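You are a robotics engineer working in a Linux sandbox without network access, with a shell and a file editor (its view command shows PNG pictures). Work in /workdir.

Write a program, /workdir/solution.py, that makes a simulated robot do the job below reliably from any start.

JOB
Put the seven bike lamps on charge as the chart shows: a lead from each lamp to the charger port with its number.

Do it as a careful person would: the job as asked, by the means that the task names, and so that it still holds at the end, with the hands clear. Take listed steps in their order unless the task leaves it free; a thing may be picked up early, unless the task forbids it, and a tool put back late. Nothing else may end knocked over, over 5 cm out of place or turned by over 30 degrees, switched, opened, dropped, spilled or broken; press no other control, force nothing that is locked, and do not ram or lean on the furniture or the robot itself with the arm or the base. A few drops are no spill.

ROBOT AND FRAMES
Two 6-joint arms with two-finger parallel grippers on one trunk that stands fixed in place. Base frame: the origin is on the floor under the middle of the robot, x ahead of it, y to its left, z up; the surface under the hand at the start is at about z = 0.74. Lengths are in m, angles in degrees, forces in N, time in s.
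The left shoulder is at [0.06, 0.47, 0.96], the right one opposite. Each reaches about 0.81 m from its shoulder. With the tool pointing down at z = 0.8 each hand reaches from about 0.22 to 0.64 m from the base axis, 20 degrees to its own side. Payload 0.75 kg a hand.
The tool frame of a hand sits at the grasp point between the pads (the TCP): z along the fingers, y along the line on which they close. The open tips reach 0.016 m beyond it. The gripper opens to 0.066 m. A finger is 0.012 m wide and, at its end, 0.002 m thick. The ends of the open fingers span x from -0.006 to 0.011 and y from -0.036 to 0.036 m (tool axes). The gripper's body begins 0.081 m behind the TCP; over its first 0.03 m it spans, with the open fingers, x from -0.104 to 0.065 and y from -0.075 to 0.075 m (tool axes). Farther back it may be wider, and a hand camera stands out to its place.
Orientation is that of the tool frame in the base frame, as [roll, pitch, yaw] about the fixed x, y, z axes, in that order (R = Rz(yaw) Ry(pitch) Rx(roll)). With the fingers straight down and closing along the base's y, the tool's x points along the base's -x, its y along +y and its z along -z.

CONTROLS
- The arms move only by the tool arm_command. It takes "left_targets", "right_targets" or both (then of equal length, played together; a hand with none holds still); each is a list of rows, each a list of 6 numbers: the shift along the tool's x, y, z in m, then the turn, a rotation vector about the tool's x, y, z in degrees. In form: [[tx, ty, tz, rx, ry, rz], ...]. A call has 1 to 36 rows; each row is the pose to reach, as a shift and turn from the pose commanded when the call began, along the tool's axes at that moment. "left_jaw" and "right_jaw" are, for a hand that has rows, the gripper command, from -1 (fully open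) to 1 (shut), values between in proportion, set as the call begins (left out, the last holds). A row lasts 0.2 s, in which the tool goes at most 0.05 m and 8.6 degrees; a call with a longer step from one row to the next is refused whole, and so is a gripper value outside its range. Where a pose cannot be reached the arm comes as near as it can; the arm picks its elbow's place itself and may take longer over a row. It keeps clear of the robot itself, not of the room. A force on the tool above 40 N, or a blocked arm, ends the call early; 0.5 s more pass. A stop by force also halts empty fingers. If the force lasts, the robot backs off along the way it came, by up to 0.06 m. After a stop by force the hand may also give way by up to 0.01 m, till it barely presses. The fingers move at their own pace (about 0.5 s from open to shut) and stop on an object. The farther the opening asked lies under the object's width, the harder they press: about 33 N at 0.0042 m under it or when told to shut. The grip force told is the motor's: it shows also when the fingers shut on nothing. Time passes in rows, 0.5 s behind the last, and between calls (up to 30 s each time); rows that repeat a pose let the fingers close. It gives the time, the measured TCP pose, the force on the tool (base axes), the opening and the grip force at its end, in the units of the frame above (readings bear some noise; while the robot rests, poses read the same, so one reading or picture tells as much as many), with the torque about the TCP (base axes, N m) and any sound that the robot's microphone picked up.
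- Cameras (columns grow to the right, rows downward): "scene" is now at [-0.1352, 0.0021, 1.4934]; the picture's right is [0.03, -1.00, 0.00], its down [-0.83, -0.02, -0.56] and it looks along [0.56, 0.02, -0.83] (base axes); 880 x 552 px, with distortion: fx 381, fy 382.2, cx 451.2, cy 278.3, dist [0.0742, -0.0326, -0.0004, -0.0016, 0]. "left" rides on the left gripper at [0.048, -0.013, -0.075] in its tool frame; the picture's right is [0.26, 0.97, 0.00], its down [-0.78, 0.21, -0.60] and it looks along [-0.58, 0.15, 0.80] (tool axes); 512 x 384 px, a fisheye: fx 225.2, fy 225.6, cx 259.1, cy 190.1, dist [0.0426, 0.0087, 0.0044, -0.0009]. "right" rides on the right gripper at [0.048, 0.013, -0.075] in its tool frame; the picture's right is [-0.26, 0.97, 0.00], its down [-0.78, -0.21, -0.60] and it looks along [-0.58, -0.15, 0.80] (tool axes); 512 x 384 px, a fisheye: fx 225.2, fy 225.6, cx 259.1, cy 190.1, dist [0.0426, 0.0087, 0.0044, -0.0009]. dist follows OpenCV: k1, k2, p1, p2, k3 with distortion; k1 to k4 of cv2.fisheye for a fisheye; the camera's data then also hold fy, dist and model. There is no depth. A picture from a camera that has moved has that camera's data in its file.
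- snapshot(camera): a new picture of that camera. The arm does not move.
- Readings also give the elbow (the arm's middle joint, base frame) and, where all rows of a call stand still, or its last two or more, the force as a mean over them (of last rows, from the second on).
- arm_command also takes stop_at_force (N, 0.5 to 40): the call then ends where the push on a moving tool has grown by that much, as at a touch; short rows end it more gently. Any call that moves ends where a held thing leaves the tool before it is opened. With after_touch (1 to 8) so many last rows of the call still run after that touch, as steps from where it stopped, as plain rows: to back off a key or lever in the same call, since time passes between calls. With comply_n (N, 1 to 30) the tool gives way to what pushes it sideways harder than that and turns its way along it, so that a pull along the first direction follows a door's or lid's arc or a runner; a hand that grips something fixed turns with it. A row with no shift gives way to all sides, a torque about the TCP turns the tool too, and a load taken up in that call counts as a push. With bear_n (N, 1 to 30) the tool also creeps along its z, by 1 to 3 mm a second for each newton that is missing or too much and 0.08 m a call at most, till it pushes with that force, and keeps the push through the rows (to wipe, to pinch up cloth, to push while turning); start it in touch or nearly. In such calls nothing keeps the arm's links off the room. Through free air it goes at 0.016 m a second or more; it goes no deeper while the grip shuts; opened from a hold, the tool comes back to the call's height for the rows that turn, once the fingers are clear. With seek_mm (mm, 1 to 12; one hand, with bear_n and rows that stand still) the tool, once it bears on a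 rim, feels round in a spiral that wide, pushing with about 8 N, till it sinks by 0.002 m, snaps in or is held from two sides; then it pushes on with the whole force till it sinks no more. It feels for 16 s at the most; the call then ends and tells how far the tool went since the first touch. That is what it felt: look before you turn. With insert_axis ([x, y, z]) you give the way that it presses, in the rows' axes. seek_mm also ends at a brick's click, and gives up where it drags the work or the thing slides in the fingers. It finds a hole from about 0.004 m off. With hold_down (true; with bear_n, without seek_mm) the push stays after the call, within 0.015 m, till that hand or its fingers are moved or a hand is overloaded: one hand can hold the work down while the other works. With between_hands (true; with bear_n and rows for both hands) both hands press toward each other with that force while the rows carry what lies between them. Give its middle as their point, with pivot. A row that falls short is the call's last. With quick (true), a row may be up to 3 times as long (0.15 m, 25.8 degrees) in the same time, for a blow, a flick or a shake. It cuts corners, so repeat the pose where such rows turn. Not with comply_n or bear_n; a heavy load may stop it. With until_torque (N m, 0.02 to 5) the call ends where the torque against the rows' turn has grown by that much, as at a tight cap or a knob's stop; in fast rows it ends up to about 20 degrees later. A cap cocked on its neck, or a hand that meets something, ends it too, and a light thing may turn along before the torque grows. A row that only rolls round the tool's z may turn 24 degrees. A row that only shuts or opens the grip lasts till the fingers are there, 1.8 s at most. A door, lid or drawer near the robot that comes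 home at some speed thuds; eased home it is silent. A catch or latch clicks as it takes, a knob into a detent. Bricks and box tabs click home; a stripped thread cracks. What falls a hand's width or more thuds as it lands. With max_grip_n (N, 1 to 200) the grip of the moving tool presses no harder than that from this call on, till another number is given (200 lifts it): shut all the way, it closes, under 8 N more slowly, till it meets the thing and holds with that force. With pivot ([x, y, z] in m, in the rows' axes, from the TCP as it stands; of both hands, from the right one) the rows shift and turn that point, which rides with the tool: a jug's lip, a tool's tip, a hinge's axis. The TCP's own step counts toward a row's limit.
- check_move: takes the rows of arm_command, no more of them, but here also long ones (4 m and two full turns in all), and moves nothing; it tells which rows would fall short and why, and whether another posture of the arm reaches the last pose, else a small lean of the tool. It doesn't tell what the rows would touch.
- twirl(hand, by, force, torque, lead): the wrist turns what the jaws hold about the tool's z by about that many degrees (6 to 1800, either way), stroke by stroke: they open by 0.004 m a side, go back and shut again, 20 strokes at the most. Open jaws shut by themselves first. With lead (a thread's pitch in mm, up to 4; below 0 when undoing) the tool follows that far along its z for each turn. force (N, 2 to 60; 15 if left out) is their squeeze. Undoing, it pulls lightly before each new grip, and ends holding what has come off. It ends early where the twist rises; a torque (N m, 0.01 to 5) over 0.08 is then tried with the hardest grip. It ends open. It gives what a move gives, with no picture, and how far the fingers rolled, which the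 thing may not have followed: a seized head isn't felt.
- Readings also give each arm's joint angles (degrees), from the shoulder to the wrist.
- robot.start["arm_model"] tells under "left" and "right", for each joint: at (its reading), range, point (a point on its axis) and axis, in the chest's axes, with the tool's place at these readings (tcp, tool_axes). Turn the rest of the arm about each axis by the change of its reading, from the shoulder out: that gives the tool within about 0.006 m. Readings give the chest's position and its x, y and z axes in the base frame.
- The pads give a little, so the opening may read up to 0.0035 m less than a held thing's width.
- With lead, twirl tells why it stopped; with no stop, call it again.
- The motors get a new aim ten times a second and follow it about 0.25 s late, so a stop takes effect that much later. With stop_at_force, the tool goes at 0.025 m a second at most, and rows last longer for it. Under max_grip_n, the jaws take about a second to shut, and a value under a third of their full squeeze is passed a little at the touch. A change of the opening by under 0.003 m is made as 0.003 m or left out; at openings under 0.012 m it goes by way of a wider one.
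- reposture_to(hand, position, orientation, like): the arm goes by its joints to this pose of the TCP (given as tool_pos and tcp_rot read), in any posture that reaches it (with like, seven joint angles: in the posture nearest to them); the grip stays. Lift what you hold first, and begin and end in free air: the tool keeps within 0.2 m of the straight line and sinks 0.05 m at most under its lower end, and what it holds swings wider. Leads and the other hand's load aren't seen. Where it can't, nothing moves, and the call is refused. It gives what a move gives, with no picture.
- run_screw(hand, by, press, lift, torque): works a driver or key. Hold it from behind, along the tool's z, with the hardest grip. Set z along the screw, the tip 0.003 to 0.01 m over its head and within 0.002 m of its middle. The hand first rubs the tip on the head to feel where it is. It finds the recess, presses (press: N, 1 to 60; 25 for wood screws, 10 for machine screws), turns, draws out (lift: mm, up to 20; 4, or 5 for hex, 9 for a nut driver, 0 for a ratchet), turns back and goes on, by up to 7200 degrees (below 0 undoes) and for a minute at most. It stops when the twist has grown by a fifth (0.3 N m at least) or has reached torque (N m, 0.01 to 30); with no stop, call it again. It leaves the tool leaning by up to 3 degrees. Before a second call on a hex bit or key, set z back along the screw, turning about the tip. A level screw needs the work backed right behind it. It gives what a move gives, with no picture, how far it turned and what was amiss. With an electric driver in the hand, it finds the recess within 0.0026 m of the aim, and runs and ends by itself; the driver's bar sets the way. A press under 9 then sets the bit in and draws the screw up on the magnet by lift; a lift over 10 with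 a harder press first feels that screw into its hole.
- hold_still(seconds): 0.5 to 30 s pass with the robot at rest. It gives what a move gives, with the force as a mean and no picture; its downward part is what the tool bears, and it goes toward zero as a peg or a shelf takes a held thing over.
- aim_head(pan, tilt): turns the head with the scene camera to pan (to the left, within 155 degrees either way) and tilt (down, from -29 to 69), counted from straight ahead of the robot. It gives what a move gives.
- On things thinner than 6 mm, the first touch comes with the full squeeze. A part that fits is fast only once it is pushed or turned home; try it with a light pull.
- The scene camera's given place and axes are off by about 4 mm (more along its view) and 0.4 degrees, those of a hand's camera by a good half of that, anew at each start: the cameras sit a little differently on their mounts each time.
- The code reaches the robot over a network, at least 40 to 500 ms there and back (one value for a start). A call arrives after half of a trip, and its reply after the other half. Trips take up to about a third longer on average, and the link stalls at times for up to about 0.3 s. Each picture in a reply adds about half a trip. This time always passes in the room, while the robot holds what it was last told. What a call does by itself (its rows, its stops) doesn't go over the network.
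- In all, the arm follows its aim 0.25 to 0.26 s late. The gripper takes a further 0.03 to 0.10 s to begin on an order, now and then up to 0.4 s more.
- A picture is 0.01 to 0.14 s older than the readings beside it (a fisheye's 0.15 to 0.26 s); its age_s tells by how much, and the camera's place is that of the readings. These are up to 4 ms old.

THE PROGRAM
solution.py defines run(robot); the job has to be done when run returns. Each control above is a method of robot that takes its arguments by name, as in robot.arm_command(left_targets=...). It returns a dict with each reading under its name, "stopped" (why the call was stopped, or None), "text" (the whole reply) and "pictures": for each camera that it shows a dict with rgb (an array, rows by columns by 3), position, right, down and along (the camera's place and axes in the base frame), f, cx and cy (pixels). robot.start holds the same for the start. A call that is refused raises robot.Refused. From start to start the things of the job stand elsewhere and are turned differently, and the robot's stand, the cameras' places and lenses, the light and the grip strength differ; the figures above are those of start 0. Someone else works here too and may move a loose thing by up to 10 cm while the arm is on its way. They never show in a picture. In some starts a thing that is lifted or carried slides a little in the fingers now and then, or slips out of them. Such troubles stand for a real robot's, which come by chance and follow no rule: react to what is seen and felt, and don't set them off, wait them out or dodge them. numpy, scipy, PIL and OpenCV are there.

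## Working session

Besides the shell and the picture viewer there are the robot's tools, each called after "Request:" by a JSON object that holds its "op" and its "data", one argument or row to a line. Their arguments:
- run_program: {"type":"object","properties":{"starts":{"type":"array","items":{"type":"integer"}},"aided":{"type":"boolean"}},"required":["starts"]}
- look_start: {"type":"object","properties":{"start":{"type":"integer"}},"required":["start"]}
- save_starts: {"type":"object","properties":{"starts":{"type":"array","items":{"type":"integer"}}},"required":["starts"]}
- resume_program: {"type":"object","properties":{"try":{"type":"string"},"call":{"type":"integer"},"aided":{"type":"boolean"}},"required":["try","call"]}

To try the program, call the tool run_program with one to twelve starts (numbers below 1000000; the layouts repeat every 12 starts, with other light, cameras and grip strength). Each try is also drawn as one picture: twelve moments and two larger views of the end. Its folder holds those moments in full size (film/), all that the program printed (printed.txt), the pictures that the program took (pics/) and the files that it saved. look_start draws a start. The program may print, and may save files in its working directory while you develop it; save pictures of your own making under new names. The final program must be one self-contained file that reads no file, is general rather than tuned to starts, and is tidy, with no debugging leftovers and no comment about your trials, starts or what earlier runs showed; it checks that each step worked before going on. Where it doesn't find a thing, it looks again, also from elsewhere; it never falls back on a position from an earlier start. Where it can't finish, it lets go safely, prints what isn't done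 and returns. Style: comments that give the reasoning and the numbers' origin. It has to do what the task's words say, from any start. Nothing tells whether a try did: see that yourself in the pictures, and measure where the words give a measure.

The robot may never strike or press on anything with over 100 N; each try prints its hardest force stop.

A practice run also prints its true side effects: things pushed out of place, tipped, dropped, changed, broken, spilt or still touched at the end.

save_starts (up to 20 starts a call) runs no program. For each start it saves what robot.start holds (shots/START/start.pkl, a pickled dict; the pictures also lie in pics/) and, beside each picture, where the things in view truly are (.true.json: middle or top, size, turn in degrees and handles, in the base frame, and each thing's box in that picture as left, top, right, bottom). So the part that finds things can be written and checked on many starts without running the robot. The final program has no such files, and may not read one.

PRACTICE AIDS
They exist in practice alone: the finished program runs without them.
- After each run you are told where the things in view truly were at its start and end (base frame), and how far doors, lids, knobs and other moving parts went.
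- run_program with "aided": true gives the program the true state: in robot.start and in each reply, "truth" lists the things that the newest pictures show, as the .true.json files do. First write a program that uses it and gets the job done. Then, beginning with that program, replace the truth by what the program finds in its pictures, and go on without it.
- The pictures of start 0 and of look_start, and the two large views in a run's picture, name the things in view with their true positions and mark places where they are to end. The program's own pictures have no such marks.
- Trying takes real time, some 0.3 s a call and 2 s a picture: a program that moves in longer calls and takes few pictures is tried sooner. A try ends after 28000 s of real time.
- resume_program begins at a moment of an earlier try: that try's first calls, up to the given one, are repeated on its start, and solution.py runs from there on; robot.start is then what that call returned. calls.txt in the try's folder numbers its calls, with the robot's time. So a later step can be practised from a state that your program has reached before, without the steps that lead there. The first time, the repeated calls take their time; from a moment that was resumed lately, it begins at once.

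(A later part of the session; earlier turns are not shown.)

```bash
cd /workdir; cat src/8_job.py
```

```text
# ---------------------------------------------------------------- the job
class GiveUp(Exception):
    pass

Grip = collections.namedtuple('Grip', 'toe opening lean backward')

def grip_pose(p, heading, grip):
    """The tool's pose with the fingers' heels level with the underside of a plug whose middle is over `p`."""
    R = attitude(wrap(heading + 180 * grip.backward), grip.lean)
    toe = p + heading_vector(heading) * grip.toe
    return np.r_[(toe - R @ TOE)[:2], p[2] - (R @ HEEL)[2]], R

def tip_of(plug, held):
    return held[0] + held[1] @ plug.kind.tip

def on_table(place):
    return np.array([place[0], place[1], TABLE])

class Job:
    def __init__(self, robot):
        self.robot = robot
        self.hands = left, right = Hand(robot, 'left'), Hand(robot, 'right')
        self.leads, self.ports = [], None
        X, Y = np.meshgrid(np.arange(0.2, 0.6, 2 * MM), np.arange(-0.5, 0.55, 2 * MM), indexing='ij')
        self.floor, self.busy = np.stack([X, Y, np.full_like(X, TABLE + 2 * MM)], -1), np.full(X.shape, 0.08, np.float32)

    # ---- looking
    def plugs(self):
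        return [plug for lead in self.leads for plug in lead]

    def seated(self):
        return [plug for plug in self.plugs() if plug.seated]

    def seat(self, socket):
        """The pose of a plug's middle when it is home."""
        return self.station.world(MARKS[socket] - [BODY / 2 + 0.5 * MM, 0, 0]), self.station.R

    def use(self, hand):
        for other in self.hands:
            if other is not hand:
                other.park()
        return hand

    def look(self, hand, skip=(), least=1):
        return hand.look(self.station, [plug.socket for plug in self.seated()] + list(skip), least)

    def find_station(self):
        for hand in self.hands:
            hand.park()
        for tilt in (None, 48, 62):
            if tilt:
                self.robot.aim_head(pan=0, tilt=tilt)
            self.station, score = find_station(Camera(self.robot.snapshot(camera='scene')['pictures']['scene']))
            log('station', self.station.origin * 1000, self.station.heading, score)  #DEV
            if score > 2.5:
                self.numbers = Numbers(self.station)
                return
        raise GiveUp('the charger and the lamps were not found')

    def calibrate(self, hand):
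        """Learn this arm's errors from close views of the charger's and the lamps' marks."""
        self.use(hand)
        hand.model.see_fingers(Camera(self.robot.start['pictures'][hand.side]), self.robot.start[hand.side + '_finger_gap'])
        views = [(-0.05, 0.11, 0.115, -10, 40), (-0.055, 0.02, 0.085, -10, 42), (-0.03, 0.25, 0.13, 0, 12), (-0.07, 0.07, 0.12, -15, 38)]
        marks = 0
        for number, (x, y, z, heading, lean) in enumerate(views + views):
            hand.move((self.station.world([x, hand.sign * y, z]), attitude(self.station.heading + hand.sign * heading, lean)), gap=OPEN)
            self.numbers.see(self.look(hand, least=2 if marks else 9))
            marks += len(hand.marks)
            log('calibrate', hand.side, len(hand.marks))  #DEV
            if number >= 2 and marks >= 28:
                return
        raise GiveUp(f'the {hand.side} hand could not make out the charger')

    def from_above(self, x, y, height):
        """A picture with the table's point (x, y) in the band that the fingers leave open."""
        def views(hand):
            for lean, aside in itertools.product((0, 6, 12, 18), np.arange(0, 0.3, 0.03)):
                R = attitude(-15 * hand.sign, lean)
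                eye = np.array([x - (height + 0.075) * np.tan(np.radians(6.5 + lean)), y + hand.sign * aside, TABLE + height + 0.075])
                pose = eye - R @ hand.model.mount_p, R
                yield hand.strain(*pose) + lean / 10 + aside / 0.04 + 2.5 * hand.parked, hand, pose
        _, hand, pose = min((view for hand in self.hands for view in views(hand)), key=lambda view: view[0])
        self.use(hand).move(pose, gap=OPEN)
        return self.look(hand)

    def look_down(self, x, y, height=0.19):
        """A picture from above, and the loose plugs in it."""
        camera = self.from_above(x, y, height)
        self.numbers.see(camera)
        near = np.linalg.norm((self.floor - camera.p)[..., :2], axis=-1) < height + 0.075
        self.busy = np.where(near & (camera.sample(self.floor, camera.clear) > 0.99), camera.sample(self.floor, clutter(camera)), self.busy)
        free = copy.copy(camera)
        for plug in self.seated():
            free.clear = free.clear * (1 - cover(camera, plug.kind.solids[:1], *self.seat(plug.socket), 1))
        found = find_plugs(free, self.station)
        log('view', '%.3f %.3f' % (x, y), ' '.join('%s(%.0f,%.0f,%.0f)%.2f' % (k.name[0] + k.name[-1], p[0] * 1e3, p[1] * 1e3, p[2], c) for k, p, c in found if c > 0.6))  #DEV
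        return free, found

    def sweep(self):
        """Viewpoints that between them show all of the table in front of the station."""
        x, y = self.station.origin[:2]
        return [(x - back, y + side * aside, height) for back, height, asides in ((0.15, 0.19, (0.07, 0.21, 0.35)), (0.07, 0.13, (0.05, 0.15, 0.25, 0.35)), (0.24, 0.19, (0.1, 0.3)))
                for side in (1, -1) for aside in asides]

    def survey(self):
        found = []
        for hand, asides in zip(self.hands[::-1], ((-0.29, -0.19, -0.06), (0.33, 0.21, 0.07))):
            self.calibrate(hand)
            for aside in asides:
                found += self.look_down(*self.station.world([-0.085, aside, 0])[:2])[1]
        for view in self.sweep():
            if pair_up(distinct(found))[1]:
                break
            found += self.look_down(*view)[1]
        self.leads = pair_up(distinct(found))[0]
        for height in (0.15, 0.19):
            for lamp in self.numbers.read()[1]:
                self.look_down(*self.station.world(LAMPS[lamp] - [0.06, 0, 0])[:2], height)
        self.ports, doubtful = self.numbers.read()
        log('ports', self.ports + 1, 'leads', [(a.kind.name, a.place[:2] * 1000, b.place[:2] * 1000) for a, b in self.leads])  #DEV
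        if doubtful:
            raise GiveUp("the lamps' numbers could not be read")

    def locate(self, plug):
        """Find a plug afresh, with all those of its kind that it could be taken for."""
        loose = [other for other in self.plugs() if not other.seated]
        wanted = [other for other in loose if other.kind is plug.kind and np.linalg.norm(other.place[:2] - plug.place[:2]) < 0.17]
        x, y = plug.place[:2]
        x = min(x, self.station.origin[0] - 0.06)
        views = [(x, y, 0.19), (x - 0.07, y, 0.19), (x, y + 0.09, 0.14), (x, y - 0.09, 0.14)]
        views += sorted(self.sweep(), key=lambda view: np.hypot(view[0] - x, view[1] - y))
        found, cameras = [], []
        for number, view in enumerate(views):
            camera, more = self.look_down(*view)
            found, cameras = distinct(found + more), cameras + [camera]
            matched = identify(loose, found, cameras)
            credits = {other: matched[other][1] if other in matched else 0 for other in wanted}
            if min(credits.values()) > (0.68 if number < 1 else 0.6) or (number >= 3 and credits[plug] > 0.55):
                break
        for other, (place, credit) in matched.items():
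            if credit > 0.68 or other in wanted:
                if apart(place, other.place) > 0.006: log('   moved', other.kind.name, other.place * [1e3, 1e3, 1], place * [1e3, 1e3, 1])  #DEV
                other.place, other.dragged = place, False
        return plug in matched

    # ---- taking hold
    def blocked(self, p, R, opening):
        """Whether the gripper, coming down to this pose, would meet the station or a plug that is in it."""
        corners = [np.vstack([a, (a[:, None] + a[None]).reshape(-1, 3) / 2]) for a in finger_solids(opening)]
        body = np.array(list(itertools.product((-0.104, 0, 0.065), (-0.075, 0, 0.075), [-0.078])))
        x, y, z = self.station.local(p + np.vstack(corners + [body]) @ R.T).T
        hit = (x > -3 * MM) & (z < 0.072)
        for plug in self.seated():
            hit |= (x > -0.042) & (np.abs(y - MARKS[plug.socket, 1]) < 0.011) & (z < MARKS[plug.socket, 2] + 0.008)
        return hit.any()

    def holding(self, socket, lean):
        """About the tool's pose when it holds a plug home in this socket."""
        p, _ = self.seat(socket)
        return grip_pose(p - 5 * MM * UP, self.station.heading, Grip(7 * MM, 0, lean, False))

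    def hand_for(self, socket):
        return min(self.hands, key=lambda hand: min(hand.strain(*self.holding(socket, lean)) for lean in (14, 20, 26)))

    def lean_for(self, hand, kind, place, socket):
        """The cost and the lean of the best grip that serves both to take a plug from `place` and to put it in."""
        def cost(lean):
            opening = kind.width + 9 * MM
            p, R = grip_pose(on_table(place), place[2], Grip(5 * MM, opening, lean, False))
            total = ((lean - 16) / 9) ** 2 + 0.6 * hand.strain(p, R) + hand.strain(*self.holding(socket, lean))
            return total if np.isinf(total) or not self.blocked(p, R, opening) else np.inf
        return min((cost(lean), lean) for lean in range(12, 29, 2))

    def hover(self, hand, plug, grip):
        """Look at a plug from just over it. Gives the picture, or None if the plug is no longer there."""
        p, R = grip_pose(on_table(plug.place), plug.place[2], grip)
        back = R[:, 0] * [1, 1, 0]
        self.use(hand).move((p + 0.085 * UP + 0.025 * back, R), (p + 0.03 * UP + 0.004 * back, R), gap=plug.kind.width + 14 * MM)
        camera = self.look(hand)
        place, match = max((fit_lying(camera, plug.kind, plug.place, (s * MM, s * MM, 2 * s), 9) for s in (1.5, 3.5)), key=lambda fit: fit[1])
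        log('hover', hand.side, plug.kind.name, grip, 'match %.2f' % match, (place - plug.place) * [1e3, 1e3, 1], 'at', place * [1e3, 1e3, 1], hand.marks)  #DEV
        if match > 0.5:
            plug.place = place
            return camera
        self.rise(hand)

    def clearest(self, camera, plug, grips):
        """Of `grips` (best first) the one whose fingers come down clear of cables, and how much is still in their way."""
        p, R = lying(plug.kind, plug.place)
        others = clutter(camera) * (1 - cover(camera, plug.kind.solids + [plug.kind.nose, drum((-29, 5), (-42, 9))], p, R, 3))
        def in_the_way(grip):
            along = grip.toe + np.arange(-1, 15) * MM * (1 if grip.backward else -1)
            across = np.arange(2 * MM, grip.opening / 2 + 3.5 * MM, MM)
            spots = np.array(list(itertools.product(along, np.r_[across, -across], (2 * MM, 6 * MM)))) - [0, 0, plug.kind.height / 2]
            if self.blocked(*grip_pose(on_table(plug.place), plug.place[2], grip), grip.opening):
                return np.inf
            return camera.sample((p + spots @ R.T)[None], others).sum() / 2
        amounts = np.array([in_the_way(grip) for grip in grips])
        best = np.argmin(np.maximum(amounts, 3) + 0.4 * np.arange(len(grips)))
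        log('   clear', amounts, grips[best])  #DEV
        return grips[best], amounts[best]

    def take(self, hand, plug, grip):
        """Grip a plug. Gives its pose in tool axes, or None, with the hand raised again, if the fingers missed it."""
        kind = plug.kind
        p, R = grip_pose(on_table(plug.place), plug.place[2], grip)
        hand.move((p + 0.014 * UP, R), gap=grip.opening, step=0.01)
        hand.move((p - 3 * MM * UP, R), step=0.005, free=False)
        hand.grip(0.0)
        hand.snapped = False
        at, axes = hand.pose()
        log('take', 'off', R.T @ (at - p) * 1000, 'dz %.1f' % ((at - p)[2] * 1000), 'gap %.1f' % (hand.gap() * 1000))  #DEV
        if not 1.5 * MM < hand.gap() < kind.width + 3.5 * MM:
            self.let_go(hand, grip.opening)
            return None
        height = (at + axes @ HEEL)[2] - TABLE
        middle = lying(kind, plug.place)[0]
        held = axes.T @ (middle - at + UP * (height if height < 2 * MM else 0)) * [1, 0, 1]
        lean = np.degrees(np.arctan2(axes[2, 0], axes[2, 2])) % 360 - 180
        plug.partner.dragged = plug.dragged = True
        return held, attitude(0, lean).T @ turn('z', 180 * grip.backward)

    def lift(self, hand, plug):
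        """The first poses with a plug just gripped: back from under any cable that lies on its nose, then up."""
        p, R = hand.pose()
        back = -heading_vector(plug.place[2])
        return [(p + 0.012 * UP + 0.02 * back, R), (p + VAR['high'] * UP + 0.025 * back, R)]

    def carry(self, hand, plug, poses):
        """Gives whether the plug came along all the way."""
        arrived = hand.move(*poses, step=0.025)
        plug.place = np.r_[hand.pose()[0][:2], plug.place[2]]
        return arrived and hand.gap() > 1.5 * MM

    def rise(self, hand):
        p, R = hand.pose()
        hand.move((np.r_[p[:2], max(p[2], TABLE + 0.10)], R))

    def let_go(self, hand, opening):
        hand.grip(opening)
        self.rise(hand)

    def free_spot(self, hand, plug, grip):
        """A clear place that `hand` can lay the plug at and from which it can best be put into its socket."""
        busy = self.busy.copy()
        for other in self.plugs():
            if other is not plug and not other.seated:
                busy[np.linalg.norm(self.floor[..., :2] - other.place[:2], axis=-1) < 0.02] = 1
        busy[np.linalg.norm(self.floor[..., :2] - plug.place[:2], axis=-1) < 0.025] *= 0.4
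        crowd = cv2.blur(busy, (17, 23)) + cv2.blur(busy, (31, 41))
        taker, anchor = self.hand_for(plug.socket), plug.partner.place
        side = np.sign(MARKS[plug.socket, 1] - MARKS[plug.partner.socket, 1])
        keep_side = not plug.partner.seated and side * (plug.place[1] - anchor[1]) > 0
        spots = []
        for i, j in itertools.product(range(50, 131, 8), range(30, 500, 8)):
            x, y = self.floor[i, j, :2]
            step = np.hypot(x - plug.place[0], y - plug.place[1])
            cost = 25 * crowd[i, j] + 8 * step + 100 * max(0.03 - step, 0) + 60 * max(np.hypot(x - anchor[0], y - anchor[1]) - 0.28, 0) \
                + 100 * max(x - self.station.origin[0] + 0.08, 0) + 100 * keep_side * max(0.04 - side * (y - anchor[1]), 0)
            spots += [(cost + abs(swing) / 12, np.array([x, y, self.station.heading + swing])) for swing in (0, 35, -35, 70, -70)]
        best = np.inf, plug.place
        for cost, place in sorted(spots, key=lambda spot: spot[0]):
            if cost >= best[0]:
                break
            cost += 0.5 * hand.strain(*grip_pose(on_table(place), place[2], grip))
            for swing in (0, 30, -30):
                if cost < best[0]:
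                    cost += 0.6 * min(self.lean_for(taker, plug.kind, place + [0.01, 0, swing], plug.socket)[0], 25)
            if cost < best[0]:
                best = cost, place
        log('spot', best[0], best[1] * [1e3, 1e3, 1])  #DEV
        return best[1]
< truncated lines 274-293 >
...r under a cable to a better place."""
        log('-- shift', plug.kind.name)  #DEV
        kind, options = plug.kind, []
        for hand, lean, backward in itertools.product(self.hands, (10, 18, 26, 34), (False, True)):
            for toe in (5 * MM, -14 * MM):
                grip = Grip(toe - 10 * MM * backward, kind.width + 9 * MM, lean, backward)
                p, R = grip_pose(on_table(plug.place), plug.place[2], grip)
                if not self.blocked(p, R, grip.opening):
                    options.append((hand.strain(p, R) + ((lean - 22) / 12) ** 2 + 6 * backward + 2 * (toe < 0), hand, grip))
        cost, hand, grip = min(options, key=lambda option: option[0], default=(np.inf, None, None))
        if np.isinf(cost):
            raise GiveUp(f'a {kind.name} plug lies out of reach')
        camera = self.hover(hand, plug, grip)
        if camera is not None:
            toes = [5, 11, -1, 16, -14, -24]
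            toes = toes[plug.misses % 6:] + toes[:plug.misses % 6]
            grips = [grip._replace(toe=(toe - 10 * grip.backward) * MM, opening=kind.width + more * MM) for toe in toes for more in (14, 9, 5)]
            grip = self.clearest(camera, plug, grips)[0]
            if self.take(hand, plug, grip) is None:
                plug.misses += 1
            else:
                self.lay_down(hand, plug, grip, self.lift(hand, plug))

    # ---- plugging in
    def sight(self, hand, plug, held):
        """Where the plug sits in the fingers now, or None if it has left them."""
        if hand.gap() < plug.kind.width - 4 * MM:
            return None
        camera = self.look(hand, skip=[plug.socket] if self.miss(hand, plug, held)[0] < 0.016 else []).placed(*hand.model.mount())
        fit = fit_held(camera, plug.kind, held, [1.2, 0.3, 0.5, 2.5, 0.7])
        for spread in ([3, 0.3, 1.5, 7, 1], [6, 0.3, 3, 15, 1]):
            if fit[1] < 0.68:
                fit = max(fit, fit_held(camera, plug.kind, held, spread), key=lambda fit: fit[1])
        log('  see', self.miss(hand, plug, fit[0]) * 1000, hand.marks, 't', hand.reply['time'])  #DEV
        return fit[0] if fit[1] > 0.45 else None

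    def miss(self, hand, plug, held):
        """From the plug's tip to the socket's mouth, in the station's axes."""
        p, R = hand.pose()
        return MARKS[plug.socket] - self.station.local(p + R @ tip_of(plug, held))

    def facing(self, plug, held, offset):
        """The tool's pose with the plug square to the station, its tip at `offset` (station's axes) from the socket."""
        R = self.station.R @ held[1].T
        return self.station.world(MARKS[plug.socket] + offset) - R @ tip_of(plug, held), R

    def offer(self, hand, plug, held, aim):
        """Bring the tip from the standoff to `aim`. Gives the plug's pose in the fingers, or None if it has left them."""
        def creep(back, gain):
            miss = self.miss(hand, plug, held) + aim
            hand.creep(self.station.R @ np.r_[miss[0] - back, gain * miss[1:]])
        hand.move(self.facing(plug, held, aim + [-0.034, 0, 0.004]), self.facing(plug, held, aim + [-0.022, 0, 0]), step=0.01)
        held = self.sight(hand, plug, held)
        if held is None or np.isinf(hand.strain(*self.facing(plug, held, aim))):
            return None
        hand.move(self.facing(plug, held, aim + [-0.011, 0, 0]), step=0.003)
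        creep(4 * MM, 0.8)
        creep(0, 0.6)
        held = self.sight(hand, plug, held)
        if held is not None and np.abs(self.miss(hand, plug, held) + aim).max() > 1.5 * MM:
            creep(0, 0.8)
            log('   again', self.miss(hand, plug, held) * 1000)  #DEV
        return held

    def push_home(self, hand, plug, held, pushes):
        inward, tip = self.station.inward, tip_of(plug, held)
        for force, rock in pushes:
            hand.press(tip, force * inward, 3 * MM * inward, rock)
            log('  press', force, rock, self.miss(hand, plug, held) * 1000, hand.reply[hand.side + '_wrist_force'])  #DEV
            if hand.snapped or hand.reply['stopped']:
                break
        if not hand.reply['stopped']:
            hand.press(tip, 0 * inward, 0.01 * MM * inward)

    def withdraw(self, hand, plug, held):
        """Draw the tip clear of the socket, pulling harder only while it sticks."""
        for force in (1, 5, 9, 14, 20):
            if self.miss(hand, plug, held)[0] > 3 * MM:
                break
            hand.press(tip_of(plug, held), -force * self.station.inward, -8 * MM * self.station.inward)
            log('  pull', force, self.miss(hand, plug, held) * 1000)  #DEV

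    def insert(self, hand, plug, held):
        """Carry the held plug to its socket and put it in. Gives whether it sits deep enough to be let go."""
        high = max(0.095, VAR['high']) - MARKS[plug.socket, 2]
        if not self.carry(hand, plug, self.lift(hand, plug) + [self.facing(plug, held, [-0.06, 0, high]), self.facing(plug, held, [-0.045, 0, 0.014])]):
            return False
        for aside, up in ((2.3, 0), (1.5, 0.8), (2.3, -0.8)):
            held = self.offer(hand, plug, held, np.array([-2, hand.sign * aside, up]) * MM)
            if held is None:
                return False
            t0 = hand.reply['time']  #DEV
            hand.seek(self.station.inward)
            log('  SEEK', 'snap' if hand.snapped else 'no', self.miss(hand, plug, held) * 1000, '%.1fs' % (hand.reply['time'] - t0))  #DEV
            for depth, pushes in ((1 * MM, [(12, False)] * 2), (3 * MM, [(12, True), (18, False), (18, True)]), (3 * MM, [])):
                if hand.snapped:
                    return True
                held = self.sight(hand, plug, held)
                if held is None:
                    return False
                miss = self.miss(hand, plug, held)
                if -miss[0] < depth or abs(miss[1]) > 2 * MM:
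                    break
                if not pushes:
                    return True
                self.push_home(hand, plug, held, pushes)
            self.withdraw(hand, plug, held)
        return False

    def sitting(self, camera, plug):
        """The pose of the plug in its socket and how far it stands out, or None if the picture shows no plug there."""
        def pose(x):
            R = self.station.R @ turn('y', x[3]) @ turn('z', x[4])
            return self.station.world(MARKS[plug.socket] + [0, x[1] * MM, x[2] * MM]) - R[:, 0] * (BODY / 2 + x[0] * MM), R
        x, match = max((fit_plug(camera, plug.kind, pose, [out, 0, 0, -1, 0], [1.8, 1, 0.3, 1.5, 2], 10) for out in (1, 4.5)), key=lambda fit: fit[1])
        log('  sitting', plug.kind.name, plug.socket, 'match %.2f' % match, x)  #DEV
        return (pose(x), x[0] * MM) if match > 0.5 else None

    def empty(self, camera, socket):
        """Whether the picture shows the socket's bare mouth."""
        marks = dark_marks(camera, self.station, 0.006)
        near = np.linalg.norm(marks[:, :2] - camera.project(self.station.world(MARKS[socket])), axis=1) < 4
        return bool((near & (marks[:, 2] > 0.7 * MARK_SIZE[socket, 0])).any())

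    def release(self, hand, plug):
        """Let go of a plug that is in its socket and lift the fingers straight off it."""
        hand.grip(plug.kind.width + 7 * MM)
        p, R = hand.pose()
        hand.move((p + 0.02 * UP - 0.002 * self.station.inward, R), (p + 0.04 * UP, R), step=0.012)
        plug.place = np.r_[self.seat(plug.socket)[0][:2], self.station.heading]
        plug.snapped = hand.snapped

    def finish(self, hand, plug, grip):
        """From just over a plug left in its socket: see that it is home, else grip it afresh, free of any cant, and push."""
        for pushes_left in (3, 2, 1, 0):
            camera = self.look(hand, skip=[plug.socket])
            seen = self.sitting(camera, plug)
            if seen is None or (plug.snapped and seen[1] < 3.5 * MM):
                plug.seated = plug.snapped and (seen is not None or not self.empty(camera, plug.socket))
                break
            middle, axes = seen[0]
            p, R = grip_pose(middle - UP * plug.kind.height / 2, self.station.heading, grip)
            hand.move((p + 0.014 * UP, R), step=0.01)
            hand.move((p, R), step=0.004, free=False)
            hand.grip(0.0)
            hand.snapped = False
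            p, R = hand.pose()
            held = R.T @ (middle - p) * [1, 0, 1], R.T @ axes
            log('  regrip gap %.1f' % (hand.gap() * 1000), held[0] * 1000)  #DEV
            if not pushes_left:
                self.withdraw(hand, plug, held)
                self.back_out(hand, plug, grip)
                return
            self.push_home(hand, plug, held, [(12, False), (18, False), (18, True), (24, False)])
            self.release(hand, plug)
        self.rise(hand)

    def revisit(self, plug):
        hand = self.use(self.hand_for(plug.socket))
        lean = min((14, 20, 26), key=lambda lean: hand.strain(*self.holding(plug.socket, lean)))
        p, R = self.holding(plug.socket, lean)
        hand.move((p + 0.09 * UP, R), (p + 0.04 * UP, R), gap=plug.kind.width + 7 * MM)
        self.finish(hand, plug, Grip(7 * MM, plug.kind.width + 7 * MM, lean, False))

    def back_out(self, hand, plug, grip):
        p, R = hand.pose()
        plug.place = np.r_[p[:2], self.station.heading]
        self.lay_down(hand, plug, grip, [(p - 0.03 * self.station.inward + 0.015 * UP, R)])

    def find(self, plug):
        if not self.locate(plug):
            raise GiveUp(f'a {plug.kind.name} plug was not found again')

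    def in_the_way(self, plug):
        """The loose plugs that the fingers could no longer get at once this one is in."""
        mouth = MARKS[plug.socket]
        return [other for other in self.plugs() if other is not plug and not other.seated
                and self.station.local(on_table(other.place))[0] > -0.06 and abs(self.station.local(on_table(other.place))[1] - mouth[1]) < 0.04]

    def connect(self, plug):
        kind, hand = plug.kind, self.hand_for(plug.socket)
        for other in self.in_the_way(plug):
            self.find(other)
            if other in self.in_the_way(plug):
                self.shift(other)
        near = not VAR['pre']
        for attempt in range(8):
            log('== connect', kind.name, 'socket', plug.socket, 'attempt', attempt, 't', max(h.reply['time'] for h in self.hands), 'real', dev.real())  #DEV
            if dev.real() > LIMIT: raise dev.Stop()  #DEV
            self.find(plug)
            cost, lean = self.lean_for(hand, kind, plug.place, plug.socket)
            log('lean', cost, lean)  #DEV
            if cost > 12:
                self.shift(plug)
                continue
            if not near and np.linalg.norm(plug.partner.place[:2] - self.seat(plug.socket)[0][:2]) > 0.34 and not plug.partner.seated:
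                near = True
                self.find(plug.partner)
                self.shift(plug.partner)
                continue
            toe = 8 * MM - 0.025 * np.tan(np.radians(max(19 - lean, 0)))
            grips = [Grip(toe - back * MM, kind.width + more * MM, lean, False) for back in (0, 3, 6) for more in (14, 9, 5)]
            camera = self.hover(hand, plug, grips[0])
            if camera is None:
                continue
            grip, in_the_way = self.clearest(camera, plug, grips)
            if in_the_way > 15 and (attempt % 3 < 2 or np.isinf(in_the_way)):
                self.shift(plug)
                continue
            held = self.take(hand, plug, grip)
            if held is None:
                plug.misses += 1
                if plug.misses % 2 == 0:
                    self.shift(plug)
            elif abs(hand.gap() - kind.width + 1.3 * MM) > (0.9 if attempt < 4 else 1.6) * MM:
                self.lay_down(hand, plug, grip, self.lift(hand, plug))
            elif not self.insert(hand, plug, held):
                self.back_out(hand, plug, grip)
            else:
                self.release(hand, plug)
                self.finish(hand, plug, grip)
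                if plug.seated:
                    self.robot.snapshot(camera='scene')  #DEV
                    return
        raise GiveUp(f'a {kind.name} plug would not go in')

    def check(self):
        """Look over all the plugs that were put in, and go back to any that does not plainly sit home."""
        due = sorted(self.seated(), key=lambda plug: plug.place[1])
        doubtful = []
        while due:
            x, y = due[0].place[:2]
            camera = self.from_above(x - 0.02, y + 0.033, 0.13)
            while due and due[0].place[1] < y + 0.07:
                plug = due.pop(0)
                seen = self.sitting(camera, plug)
                if seen is None or seen[1] > 3.5 * MM:
                    doubtful.append(plug)
        for plug in doubtful:
            log('DOUBTFUL', plug.kind.name, plug.socket)  #DEV
            plug.seated, plug.dragged = False, True
            self.revisit(plug)

    def next_lead(self, skipped):
        """Share the lamps out among the leads not yet begun. Gives the lead to take now, its ends in their order."""
        begun = [lead for lead in self.leads if any(plug.seated for plug in lead)]
        lamps = {lamp: (lamp >= 4, self.seat(7 + lamp)[0][1], self.seat(port)[0][1]) for lamp, port in enumerate(self.ports)
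                 if all(port != wide.socket for wide, _ in begun)}
        steps = plan([lead for lead in self.leads if lead not in begun], lamps)
        for (wide, end), lamp in steps:
            wide.socket, end.socket = self.ports[lamp], 7 + lamp
        log('plan', [(lead[0].kind.name[0], round(lead[0].place[1], 2), int(self.ports[lamp]) + 1) for lead, lamp in steps])  #DEV
        for lead in begun + [lead for lead, _ in steps]:
            wide, end = lead
            if lead not in skipped and not (wide.seated and end.seated):
                end_first = wide.kind.white and self.seat(end.socket)[0][1] < wide.place[1] - 0.02
                return lead, (end, wide) if end_first else lead
        return None, ()

    def work(self):
        self.find_station()
        self.survey()
        for _ in range(3):
            tried = []
            for lead, ends in iter(lambda: self.next_lead(tried), (None, ())):
                tried.append(lead)
                try:
                    for plug in ends:
                        if not plug.seated:
                            self.connect(plug)
                except GiveUp as reason:
                    print('Put off:', reason)
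                    log('PUT OFF', reason)  #DEV
            self.check()
            if len(self.seated()) == 14:
                return

def run(robot):
    robot = dev.begin(robot)  #DEV
    job = Job(robot)
    try:
        job.work()
    except GiveUp as reason:
        print('Not done:', reason)
    except dev.Stop: print('time cap')  #DEV
    print('seated', len(job.seated()), VAR, 'real', dev.real())  #DEV
    for hand in job.hands:
        hand.park()
    robot.snapshot(camera='scene')  #DEV
```

```bash
cd /workdir; cat src/2_outlines.py src/3_station.py src/4_plugs.py
```

```text
# ---------------------------------------------------------------- outlines
def silhouette(camera, solids, p, R):
    """Points along the outline of a union of convex solids: (model points, outward normals in the picture, solid's index)."""
    hulls = []
    for cloud in solids:
        uv = camera.project(p + cloud @ R.T)
        ring = cv2.convexHull(uv.astype(np.float32), returnPoints=False)[:, 0]
        ring = np.r_[ring, ring[0]]
        side = np.diff(uv[ring], axis=0)
        length = np.linalg.norm(side, axis=1) + 1e-9
        hulls.append((cloud[ring], uv[ring], np.stack([side[:, 1], -side[:, 0]], 1) / length[:, None], np.r_[0, np.cumsum(length)]))
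    spacing = sum(h[3][-1] for h in hulls) / 110
    parts = []
    for k, (corners, uv, normals, run) in enumerate(hulls):
        s = np.arange(spacing / 2, run[-1], spacing)
        i = np.searchsorted(run, s) - 1
        t = ((s - run[i]) / (run[i + 1] - run[i]))[:, None]
        at = uv[i] + t * (uv[i + 1] - uv[i])
        free = np.ones(len(s), bool)
        for other in hulls[:k] + hulls[k + 1:]:
            free &= np.einsum('nma,ma->nm', at[:, None] - other[1][None, :-1], other[2]).max(1) > 0.8
        parts.append(((corners[i] + t * (corners[i + 1] - corners[i]))[free], normals[i][free], np.full(free.sum(), k)))
    return [np.concatenate(column) for column in zip(*parts)]

def fit_outline(camera, shade, outline, pose, guess, spread, rounds, faint, pull=0.01):
    """Pose numbers for which the outline runs from low `shade` inside to high outside."""
    rng = np.random.default_rng(0)
    guess, spread = np.array(guess, float), np.array(spread, float)
    x, root = guess, np.diag(spread)
    for round_ in range(rounds):
        if round_ % 2 == 0:
            points, normals, weights = outline(*pose(x))
            def pixels(x):
                p, R = pose(x)
                return camera.project(p + points @ R.T)
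            x0, base = x, pixels(x)
            slope = np.stack([(pixels(x + d) - base).ravel() for d in np.diag(spread) * 0.1]) / (0.1 * spread[:, None])
            near = np.round(base + 4 * normals).astype(int).clip(0, np.array(shade.shape[::-1]) - 1)
            level = faint(np.percentile(np.abs(shade[near[:, 1], near[:, 0]]), 65))
        tries = np.vstack([x, x + rng.standard_normal((400 if round_ < 2 else 150, len(x))) @ root])
        uv = base + ((tries - x0) @ slope).reshape(len(tries), -1, 2)
        reach = np.clip(0.6 * np.linalg.norm(root @ slope) / np.sqrt(2 * len(base)), 1.0, 3.0)
        inner, outer = (cv2.remap(shade, (uv + s * reach * normals).astype(np.float32), None, cv2.INTER_LINEAR) for s in (-1, 1))
        edge = (outer - inner) / np.hypot(outer - inner, level)
        match = edge @ weights / weights.sum()
        best = np.argsort(pull * (((tries - guess) / spread) ** 2).sum(1) - match)[:20]
        rank = np.linspace(1, 0.1, 20) ** 2
        x = rank @ tries[best] / rank.sum()
        root = np.linalg.cholesky(np.cov(tries[best].T) * 1.3 + 0.1 * root.T @ root).T
    return x, match[best[0]]

def finger_outline(gap):
    t = np.linspace(0, 1, 14)[:, None]
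    rear, front = np.array([8.1, gap / 2 / MM + 0.1, 16.5]), np.array([-1.8, gap / 2 / MM - 0.2, 15.9])
    corners = [rear + 25 * np.array([0.2, 0.43, -1]), rear, front, front + 25 * np.array([-0.34, 0.09, -1])]
    edges = [a + (b - a) * (0.08 + 0.84 * t) for a, b in zip(corners, corners[1:])]
    return [edge * [1, side, 1] * MM for side in (1, -1) for edge in edges]

def find_mount(camera, gap):
    """`camera` is given in tool axes. Its shift (mm, own axes) that puts the fingers where it sees them."""
    edges = finger_outline(gap)
    normals = []
    for k, edge in enumerate(edges):
        along = np.gradient(camera.project(edge), axis=0)
        normals.append((-1 if k < 3 else 1) * along[:, ::-1] * [1, -1] / np.linalg.norm(along, axis=1)[:, None])
    points, normals = np.vstack(edges), np.vstack(normals)
    shift, match = fit_outline(camera, cv2.GaussianBlur(camera.grey, (0, 0), 0.7), lambda p, R: (points, normals, np.ones(len(points))),
                                  lambda x: (-camera.R @ x * MM, np.eye(3)), [0, 0, 0], [1.6, 1.6, 3.5], rounds=10, faint=lambda ground: 0.35 * ground + 2, pull=0.003)
    return camera.R @ shift, match

def finger_solids(gap):
    wedge = [(8.1, 0, 16.4), (-1.8, 0, 16), (8.1, 1, 16.4), (-1.8, 1, 16), (21, 4, -50), (21, 28, -50), (-24, 4, -50), (-24, 9, -50)]
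    root = [(x, y, z) for x, z in ((20, -38), (26, -43), (29, -50), (29, -80), (-30, -80), (-22, -50)) for y in (5, 28)]
    return [(np.array(solid) + [0, gap / 2 / MM, 0]) * [1, side, 1] * MM for solid in (wedge, root) for side in (1, -1)]

def cover(camera, solids, p, R, grow):
    """The pixels that the solids hide, widened by `grow` pixels."""
    mask = np.zeros(camera.grey.shape, np.uint8)
    for cloud in solids:
        between = (cloud[:, None] + cloud[None]).reshape(-1, 3) / 2 if len(cloud) < 20 else cloud
        ring = cv2.convexHull(np.round(camera.project(p + between @ R.T) * 16).astype(np.int32))
        cv2.fillConvexPoly(mask, ring, 1, shift=4)
    return cv2.dilate(mask, cv2.getStructuringElement(cv2.MORPH_ELLIPSE, (2 * grow + 1,) * 2))

def open_view(camera, gap):
    """1 where a hand's picture shows the room, 0 on its fingers and outside the fisheye's circle."""
    v, u = np.indices(camera.grey.shape)
    inside = np.hypot(u - camera.c[0], v - camera.c[1]) < 1.12 * camera.f[0]
    return (inside & (cover(camera, finger_solids(gap), np.zeros(3), np.eye(3), 1) == 0)).astype(np.float32)

# ---------------------------------------------------------------- station
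PORT_Z, LAMP_Z = 30 * MM, 52 * MM
PORTS = np.array([[0, (3 - k) * 32 * MM, PORT_Z] for k in range(7)])
LAMPS = np.array([[0, y * MM, LAMP_Z] for y in (360, 300, 240, 180, -180, -240, -300)])
DIGITS = PORTS + np.array([[0, y, z] for y, z in ((.2, 18.7), (.5, 19), (-.5, 19.3), (-.5, 19.2), (.2, 19.6), (.4, 19.1), (-.2, 21.1))]) * MM
MARKS = np.vstack([PORTS, LAMPS, DIGITS])
MARK_SIZE = np.array([[13, 5.5]] * 7 + [[5.5, 5.5]] * 4 + [[9.5, 4]] * 3 + [[10, 14]] * 7) * MM

class Station:
    def __init__(self, x, y, heading):
        self.origin, self.heading = np.array([x, y, TABLE]), heading
        self.R = turn('z', heading)
        self.inward = self.R[:, 0]

    def world(self, local):
        return self.origin + np.asarray(local, float) @ self.R.T

    def local(self, world):
        return (np.asarray(world, float) - self.origin) @ self.R

def dark_marks(camera, station, margin, step=0.5 * MM):
    Y, Z = np.meshgrid(np.arange(-0.33 - margin, 0.39 + margin, step), np.arange(0.016 - margin, 0.070 + margin, step))
    face = camera.sample(station.world(np.stack([np.zeros_like(Y), Y, Z], -1)))
    size = int(10 * MM / step) | 1
    ground = cv2.morphologyEx(face, cv2.MORPH_CLOSE, np.ones((size, size), np.uint8))
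    shade = face / np.maximum(ground, 1)
    count, labels, stats, _ = cv2.connectedComponentsWithStats(((shade < 0.62) & (ground > 35)).astype(np.uint8))
    found = []
    for i in range(1, count):
        x, y, w, h, area = stats[i]
        if not (2 * MM < w * step < 19 * MM and 1.5 * MM < h * step < 21 * MM):
            continue
        box = np.s_[max(y - 5, 0):y + h + 5, max(x - 5, 0):x + w + 5]
        blob = (labels[box] == i).astype(np.uint8)
        rim = cv2.dilate(blob, np.ones((5, 5), np.uint8))
        ring = cv2.dilate(rim, np.ones((3, 3), np.uint8)) > rim
        if np.percentile(face[box][ring], 8) < 0.62 * np.median(ground[box][blob > 0]):
            continue
        weight = rim * np.clip(0.85 - shade[box], 0, 0.5)
        centre = [0, (weight * Y[box]).sum() / weight.sum(), (weight * Z[box]).sum() / weight.sum()]
        found.append(np.r_[camera.project(station.world(centre)), w * step, h * step])
    return np.array(found).reshape(-1, 4)

def find_station(camera):
    X, Y = np.meshgrid(np.arange(0.36, 0.74, 2 * MM), np.arange(-0.55, 0.60, 2 * MM), indexing='ij')
    ground = cv2.morphologyEx(camera.grey, cv2.MORPH_CLOSE, np.ones((5, 5), np.uint8))
    shade = 1 - camera.grey / np.maximum(ground, 40)
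    best = (-1e9,)
    for heading in np.arange(-15, 15.1, 1.0):
        probes = np.vstack([MARKS[:14], MARKS[:14] + [0, 10 * MM, 0], MARKS[:14] - [0, 10 * MM, 0], PORTS - [0, 0, 10 * MM]])
        probes[14:21, 1] += 6 * MM; probes[28:35, 1] -= 6 * MM
        weights = np.r_[np.ones(14), -0.5 * np.ones(28), -np.ones(7)]
        if heading == -15:
            layers = {z: camera.sample(np.stack([X, Y, np.full_like(X, TABLE + z)], -1), shade) for z in set(probes[:, 2])}
        score = np.zeros_like(X)
        for point, weight in zip(probes @ turn('z', heading).T, weights):
            shift = np.float32([[1, 0, -point[1] / (2 * MM)], [0, 1, -point[0] / (2 * MM)]])
            score += weight * cv2.warpAffine(layers[point[2]], shift, X.shape[::-1])
        i = np.unravel_index(score.argmax(), score.shape)
        best = max(best, (score[i], X[i], Y[i], heading))
    smooth = cv2.GaussianBlur(shade, (0, 0), 0.6)
    fit = least_squares(lambda s: 1 - camera.sample(Station(*s).world(MARKS[None, :14]), smooth)[0].astype(float), best[1:],
                        diff_step=None, x_scale=[MM, MM, 0.2], jac=lambda s: np.stack([(
                            camera.sample(Station(*(s - d)).world(MARKS[None, :14]), smooth)[0] - camera.sample(Station(*(s + d)).world(MARKS[None, :14]), smooth)[0]) / (2 * d.sum()) for d in np.diag([MM, MM, 0.2])], 1).astype(float))
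    return Station(*fit.x), best[0]

class Numbers:
    """Keeps the sharpest view of each lamp's label and each port's digit, and matches them."""
    def __init__(self, station):
        v, u = np.mgrid[23:-24:-1, 18:-19:-1] * 0.5 * MM
        labels = [lamp + np.stack([21 * MM + 1.37 * v, 1.37 * u, 14 * MM + 0 * u], -1) for lamp in LAMPS]
        digits = [port + np.stack([0 * u, u, 19.3 * MM + v], -1)[6:-6, 6:-6] for port in PORTS]
        self.grids = [station.world(grid) for grid in labels + digits]
        self.patches, self.sharpness = [None] * 14, np.zeros(14)

    def see(self, camera):
        for k, grid in enumerate(self.grids):
            a, b, c = camera.project(grid[[15, 16, 15], [12, 12, 13]])
            sharpness = np.linalg.svd([b - a, c - a])[1][1]
            if sharpness > self.sharpness[k] and camera.sample(grid[4:-4, 5:-5], camera.clear).min() > 0.5:
                self.patches[k], self.sharpness[k] = cv2.GaussianBlur(camera.sample(grid), (0, 0), 1.0), sharpness

    def read(self):
        """The port of each lamp, and the lamps whose match is in doubt."""
        match = np.array([[0 if label is None or digit is None else cv2.matchTemplate(label, digit, cv2.TM_CCOEFF_NORMED).max()
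                           for digit in self.patches[7:]] for label in self.patches[:7]])
        ports = linear_sum_assignment(-match)[1]
        self.match = match
        return ports, [k for k, port in enumerate(ports) if match[k, port] < max(0.75, match[k].max())]

# ---------------------------------------------------------------- plugs
def block(length, width, height, radius):
    a = np.radians([0, 30, 60, 90])
    octant = np.array([[np.cos(u) * np.cos(v), np.sin(u) * np.cos(v), np.sin(v)] for v in a[:3] for u in a] + [[0, 0, 1]])
    signs = np.array(list(itertools.product((1, -1), repeat=3)))
    return (signs[:, None] * (np.array([length, width, height]) / 2 - radius + radius * octant)).reshape(-1, 3) * MM

def drum(*rings):
    a = np.radians(np.arange(0, 360, 15))
    return np.vstack([np.c_[np.full(len(a), x), d / 2 * np.cos(a), d / 2 * np.sin(a)] for x, d in rings]) * MM

BODY = 26 * MM

class Kind:
    def __init__(self, name, white, width, height, tongue):
        self.name, self.white = name, white
        self.width, self.height, self.tongue = width * MM, height * MM, tongue * MM
        self.wall = (2 if width == height else height / 2 - 1) * MM
        self.tip = np.array([BODY / 2 + self.tongue, 0, 0])
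        body = drum((-13, width - 1), (-12.5, width), (12.5, width), (13, width - 1)) if width == height else block(26.4, width, height, 1.7)
        self.nose = block(2 * tongue, width * 0.67, 4.5, 0.5) + [BODY / 2, 0, 0]
        self.solids = [body, drum((-13, 7.6), (-23, 5.6)), drum((-23, 3.6), (-29, 3.6))]

BLACK_WIDE, ROUND = Kind('black wide', False, 18, 10, 9), Kind('round', False, 11.8, 11.8, 9.5)
WHITE_WIDE, SMALL = Kind('white wide', True, 18, 10, 9), Kind('small flat', True, 13, 9, 7)
KINDS = (BLACK_WIDE, ROUND, WHITE_WIDE, SMALL)

def lying(kind, place):
    return np.array([place[0], place[1], TABLE + kind.height / 2]), turn('z', place[2])

def faintness(camera, white, ground):
    """The step in brightness under which an edge counts for little: a shadow's slope, or noise."""
    return np.clip(0.4 * (camera.brightest - ground), 3, 0.09 * ground + 3) if white else 0.18 * ground + 2

def fit_plug(camera, kind, pose, guess, spread, rounds=7):
    """Pose numbers of a plug, and how well the picture bears its outline out (0 to 1)."""
    def outline(p, R):
        points, normals, _ = silhouette(camera, kind.solids, p, R)
        return points, normals, camera.sample((p + points @ R.T)[None], camera.clear)[0] + 1e-4
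    return fit_outline(camera, camera.shade[kind.white], outline, pose, guess, spread, rounds, faint=functools.partial(faintness, camera, kind.white))

def fit_lying(camera, kind, place, spread=(3 * MM, 3 * MM, 9), rounds=7):
    return fit_plug(camera, kind, functools.partial(lying, kind), place, spread, rounds)

def credit(camera, kind, place):
    """How sure it is that such a plug lies there (0 to 1)."""
    p, R = lying(kind, place)
    def look(local, image):
        return camera.sample((p + np.array(local, float) * MM @ R.T)[None], image)[0]
    rgb = np.median(look([(x, 0, 3) for x in range(-10, 11, 4)], camera.rgb), axis=0)
    around = [(30 * np.cos(a), 24 * np.sin(a), -5) for a in np.arange(0, 6.2, 0.2)]
    table = np.percentile(look(around, camera.grey)[look(around, camera.clear) > 0.5].tolist() or [0], 70)
    hidden = look([(x, y, 0) for x in (-29, 0, 22) for y in (-7, 7)], camera.clear).min() < 0.5
    if hidden or np.ptp(rgb) > 0.25 * rgb.max() + 12 or (rgb.mean() > table + 2) != kind.white:
        return 0.0
    points, normals, solid = silhouette(camera, kind.solids, p, R)
    uv, shade = camera.project(p + points @ R.T), camera.shade[kind.white]
    def level(at):
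        return cv2.remap(shade, at[None].astype(np.float32), None, cv2.INTER_LINEAR)[0]
    nose = np.diff(camera.project(p + np.outer([0, kind.tongue + 2 * MM], R[:, 0])), axis=0)[0]
    facing, body, left = normals @ nose / np.linalg.norm(nose), solid == 0, points[:, 1] > 0
    inner, outer = np.minimum(level(uv - 0.4 * normals), level(uv - 1.2 * normals)), level(uv + 1.2 * normals)
    outer = np.where(facing > 0.7, np.maximum(outer, level(uv + nose)), outer)
    edge = (outer - inner) / np.hypot(outer - inner, faintness(camera, kind.white, table))
    sides = body & (np.abs(facing) < 0.7)
    means = np.array([edge[part].mean() for part in (body & (facing > 0.7), body & (facing < -0.7), sides & left, sides & ~left, ~body) if part.sum() > 1])
    slant = np.linalg.norm((p - camera.p)[:2]) / (camera.p[2] - p[2])
    return 0.65 * means.mean() + 0.35 * means.min() - 0.3 * max(slant - 0.75, 0)

class TopView:
    """A hand's picture laid flat at the plugs' mid-height, on a grid in the base's x and y."""
    STEP, MARGIN, TILE = 1.4 * MM, 23, 50

    def __init__(self, camera, station):
        self.camera, span = camera, 1.1 * (camera.p[2] - TABLE)
        run = np.arange(-span - 0.11, span + 0.11, self.STEP)
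        X, Y = np.meshgrid(camera.p[0] + run, camera.p[1] + run, indexing='ij')
        self.points = np.stack([X, Y, np.full_like(X, TABLE + 5 * MM)], -1)
        self.clear = camera.sample(self.points, camera.clear) > 0.99
        self.seen = (cv2.erode(self.clear.astype(np.uint8), np.ones((15, 15))) > 0) \
            & (np.hypot(X - camera.p[0], Y - camera.p[1]) < span) & (station.local(self.points)[..., 0] < 0)

    def slopes(self, white):
        level = cv2.GaussianBlur(self.camera.sample(self.points, self.camera.shade[white]), (0, 0), 0.6)
        slope = np.stack(np.gradient(level), -1) * 2.2 * self.clear[..., None]
        return slope / np.hypot(np.linalg.norm(slope, axis=2), faintness(self.camera, white, cv2.blur(np.abs(level), (41, 41))))[..., None]

    def search(self, kind):
        """For each cell the best agreement of the slopes with the plug's outline, and the heading that gives it."""
        best, heading = np.zeros(self.seen.shape, np.float32), np.zeros(self.seen.shape)
        slopes, m, tile = self.slopes(kind.white), self.MARGIN, self.TILE
        from_above = types.SimpleNamespace(project=lambda P: P[:, :2] / MM)
        points, normals, solid = (column[::2] for column in silhouette(from_above, kind.solids, np.zeros(3), np.eye(3)))
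        wall = np.where(solid == 0, kind.wall, 0)[:, None]
        compass = np.array([heading_vector(10 * k)[:2] for k in range(36)], np.float32)
        facing = (normals @ compass.T).argmax(1)
        rows, columns = np.nonzero(self.seen)
        for i, j in itertools.product(range(rows.min(), rows.max(), tile), range(columns.min(), columns.max(), tile)):
            box = np.s_[i:i + tile, j:j + tile]
            if not self.seen[box].any():
                continue
            ray = self.points[i + tile // 2, j + tile // 2] - self.camera.p
            slant = -ray[:2] / ray[2]
            along = np.tensordot(compass, slopes[i - m:i + tile + m, j - m:j + tile + m], (1, 2))
            windows = np.lib.stride_tricks.sliding_window_view(along, (tile, tile), (1, 2))
            scores = []
            for k in range(36):
                out = (facing + k) % 36
                at = points[:, :2] @ turn('z', 10 * k)[:2, :2].T + np.sign(compass[out] @ slant)[:, None] * wall * slant
                scores.append(windows[(out, *np.round(at / self.STEP + m).astype(int).T)].mean(0))
            best[box], heading[box] = np.max(scores, 0), 10 * np.argmax(scores, 0)
        return best * self.seen, heading

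def find_plugs(camera, station, kinds=KINDS):
    """The plugs that lie on the table in a hand's picture: (kind, [x, y, heading], credit)."""
    top, found = TopView(camera, station), []
    for kind in kinds if top.seen.any() else ():
        best, heading = top.search(kind)
        for i, j in np.argwhere((best > 0.4) & (best == cv2.dilate(best, np.ones((11, 11))))):
            place = [*top.points[i, j, :2], heading[i, j]]
            if credit(camera, kind, place) > 0.25:
                place, _ = fit_lying(camera, kind, place, (MM, MM, 4), 4)
                found.append((kind, np.r_[place[:2], wrap(place[2])], credit(camera, kind, place)))
    return distinct([one for one in found if one[2] > 0.5])

def distinct(found):
    kept = []
    for one in sorted(found, key=lambda one: -one[2] - 8 * one[0].width):
        if all(np.linalg.norm(one[1][:2] - other[1][:2]) > 11 * MM for other in kept):
            kept.append(one)
    return kept

def fit_held(camera, kind, held, spread):
    """`camera` and the plug's pose `held` are in tool axes. Spread: along, across, up (mm), pitch, yaw."""
    def pose(x):
        return held[0] + held[1] @ x[:3] * MM, held[1] @ turn('y', x[3]) @ turn('z', x[4])
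    x, match = fit_plug(camera, kind, pose, np.zeros(5), spread, 10)
    log('   held', kind.name, 'match %.2f' % match, x)  #DEV
    return pose(x), match

def clutter(camera):
    """1 on the pixels that are blacker or whiter than the table round them: cables and plugs."""
    level, weight = -camera.shade[True], camera.clear + 1e-6
    filled = np.where(camera.clear > 0.5, level, cv2.blur(level * weight, (61, 61)) / cv2.blur(weight, (61, 61)))
    ground = cv2.medianBlur(filled.clip(0, 255).astype(np.uint8), 61).astype(np.float32)
    ridge = cv2.morphologyEx(filled, cv2.MORPH_TOPHAT, np.ones((15, 15)))
    white = np.minimum(ridge, level - ground) > 1.2 * faintness(camera, True, ground) + 2
    return ((level < 0.55 * ground) | white).astype(np.float32) * camera.clear
```

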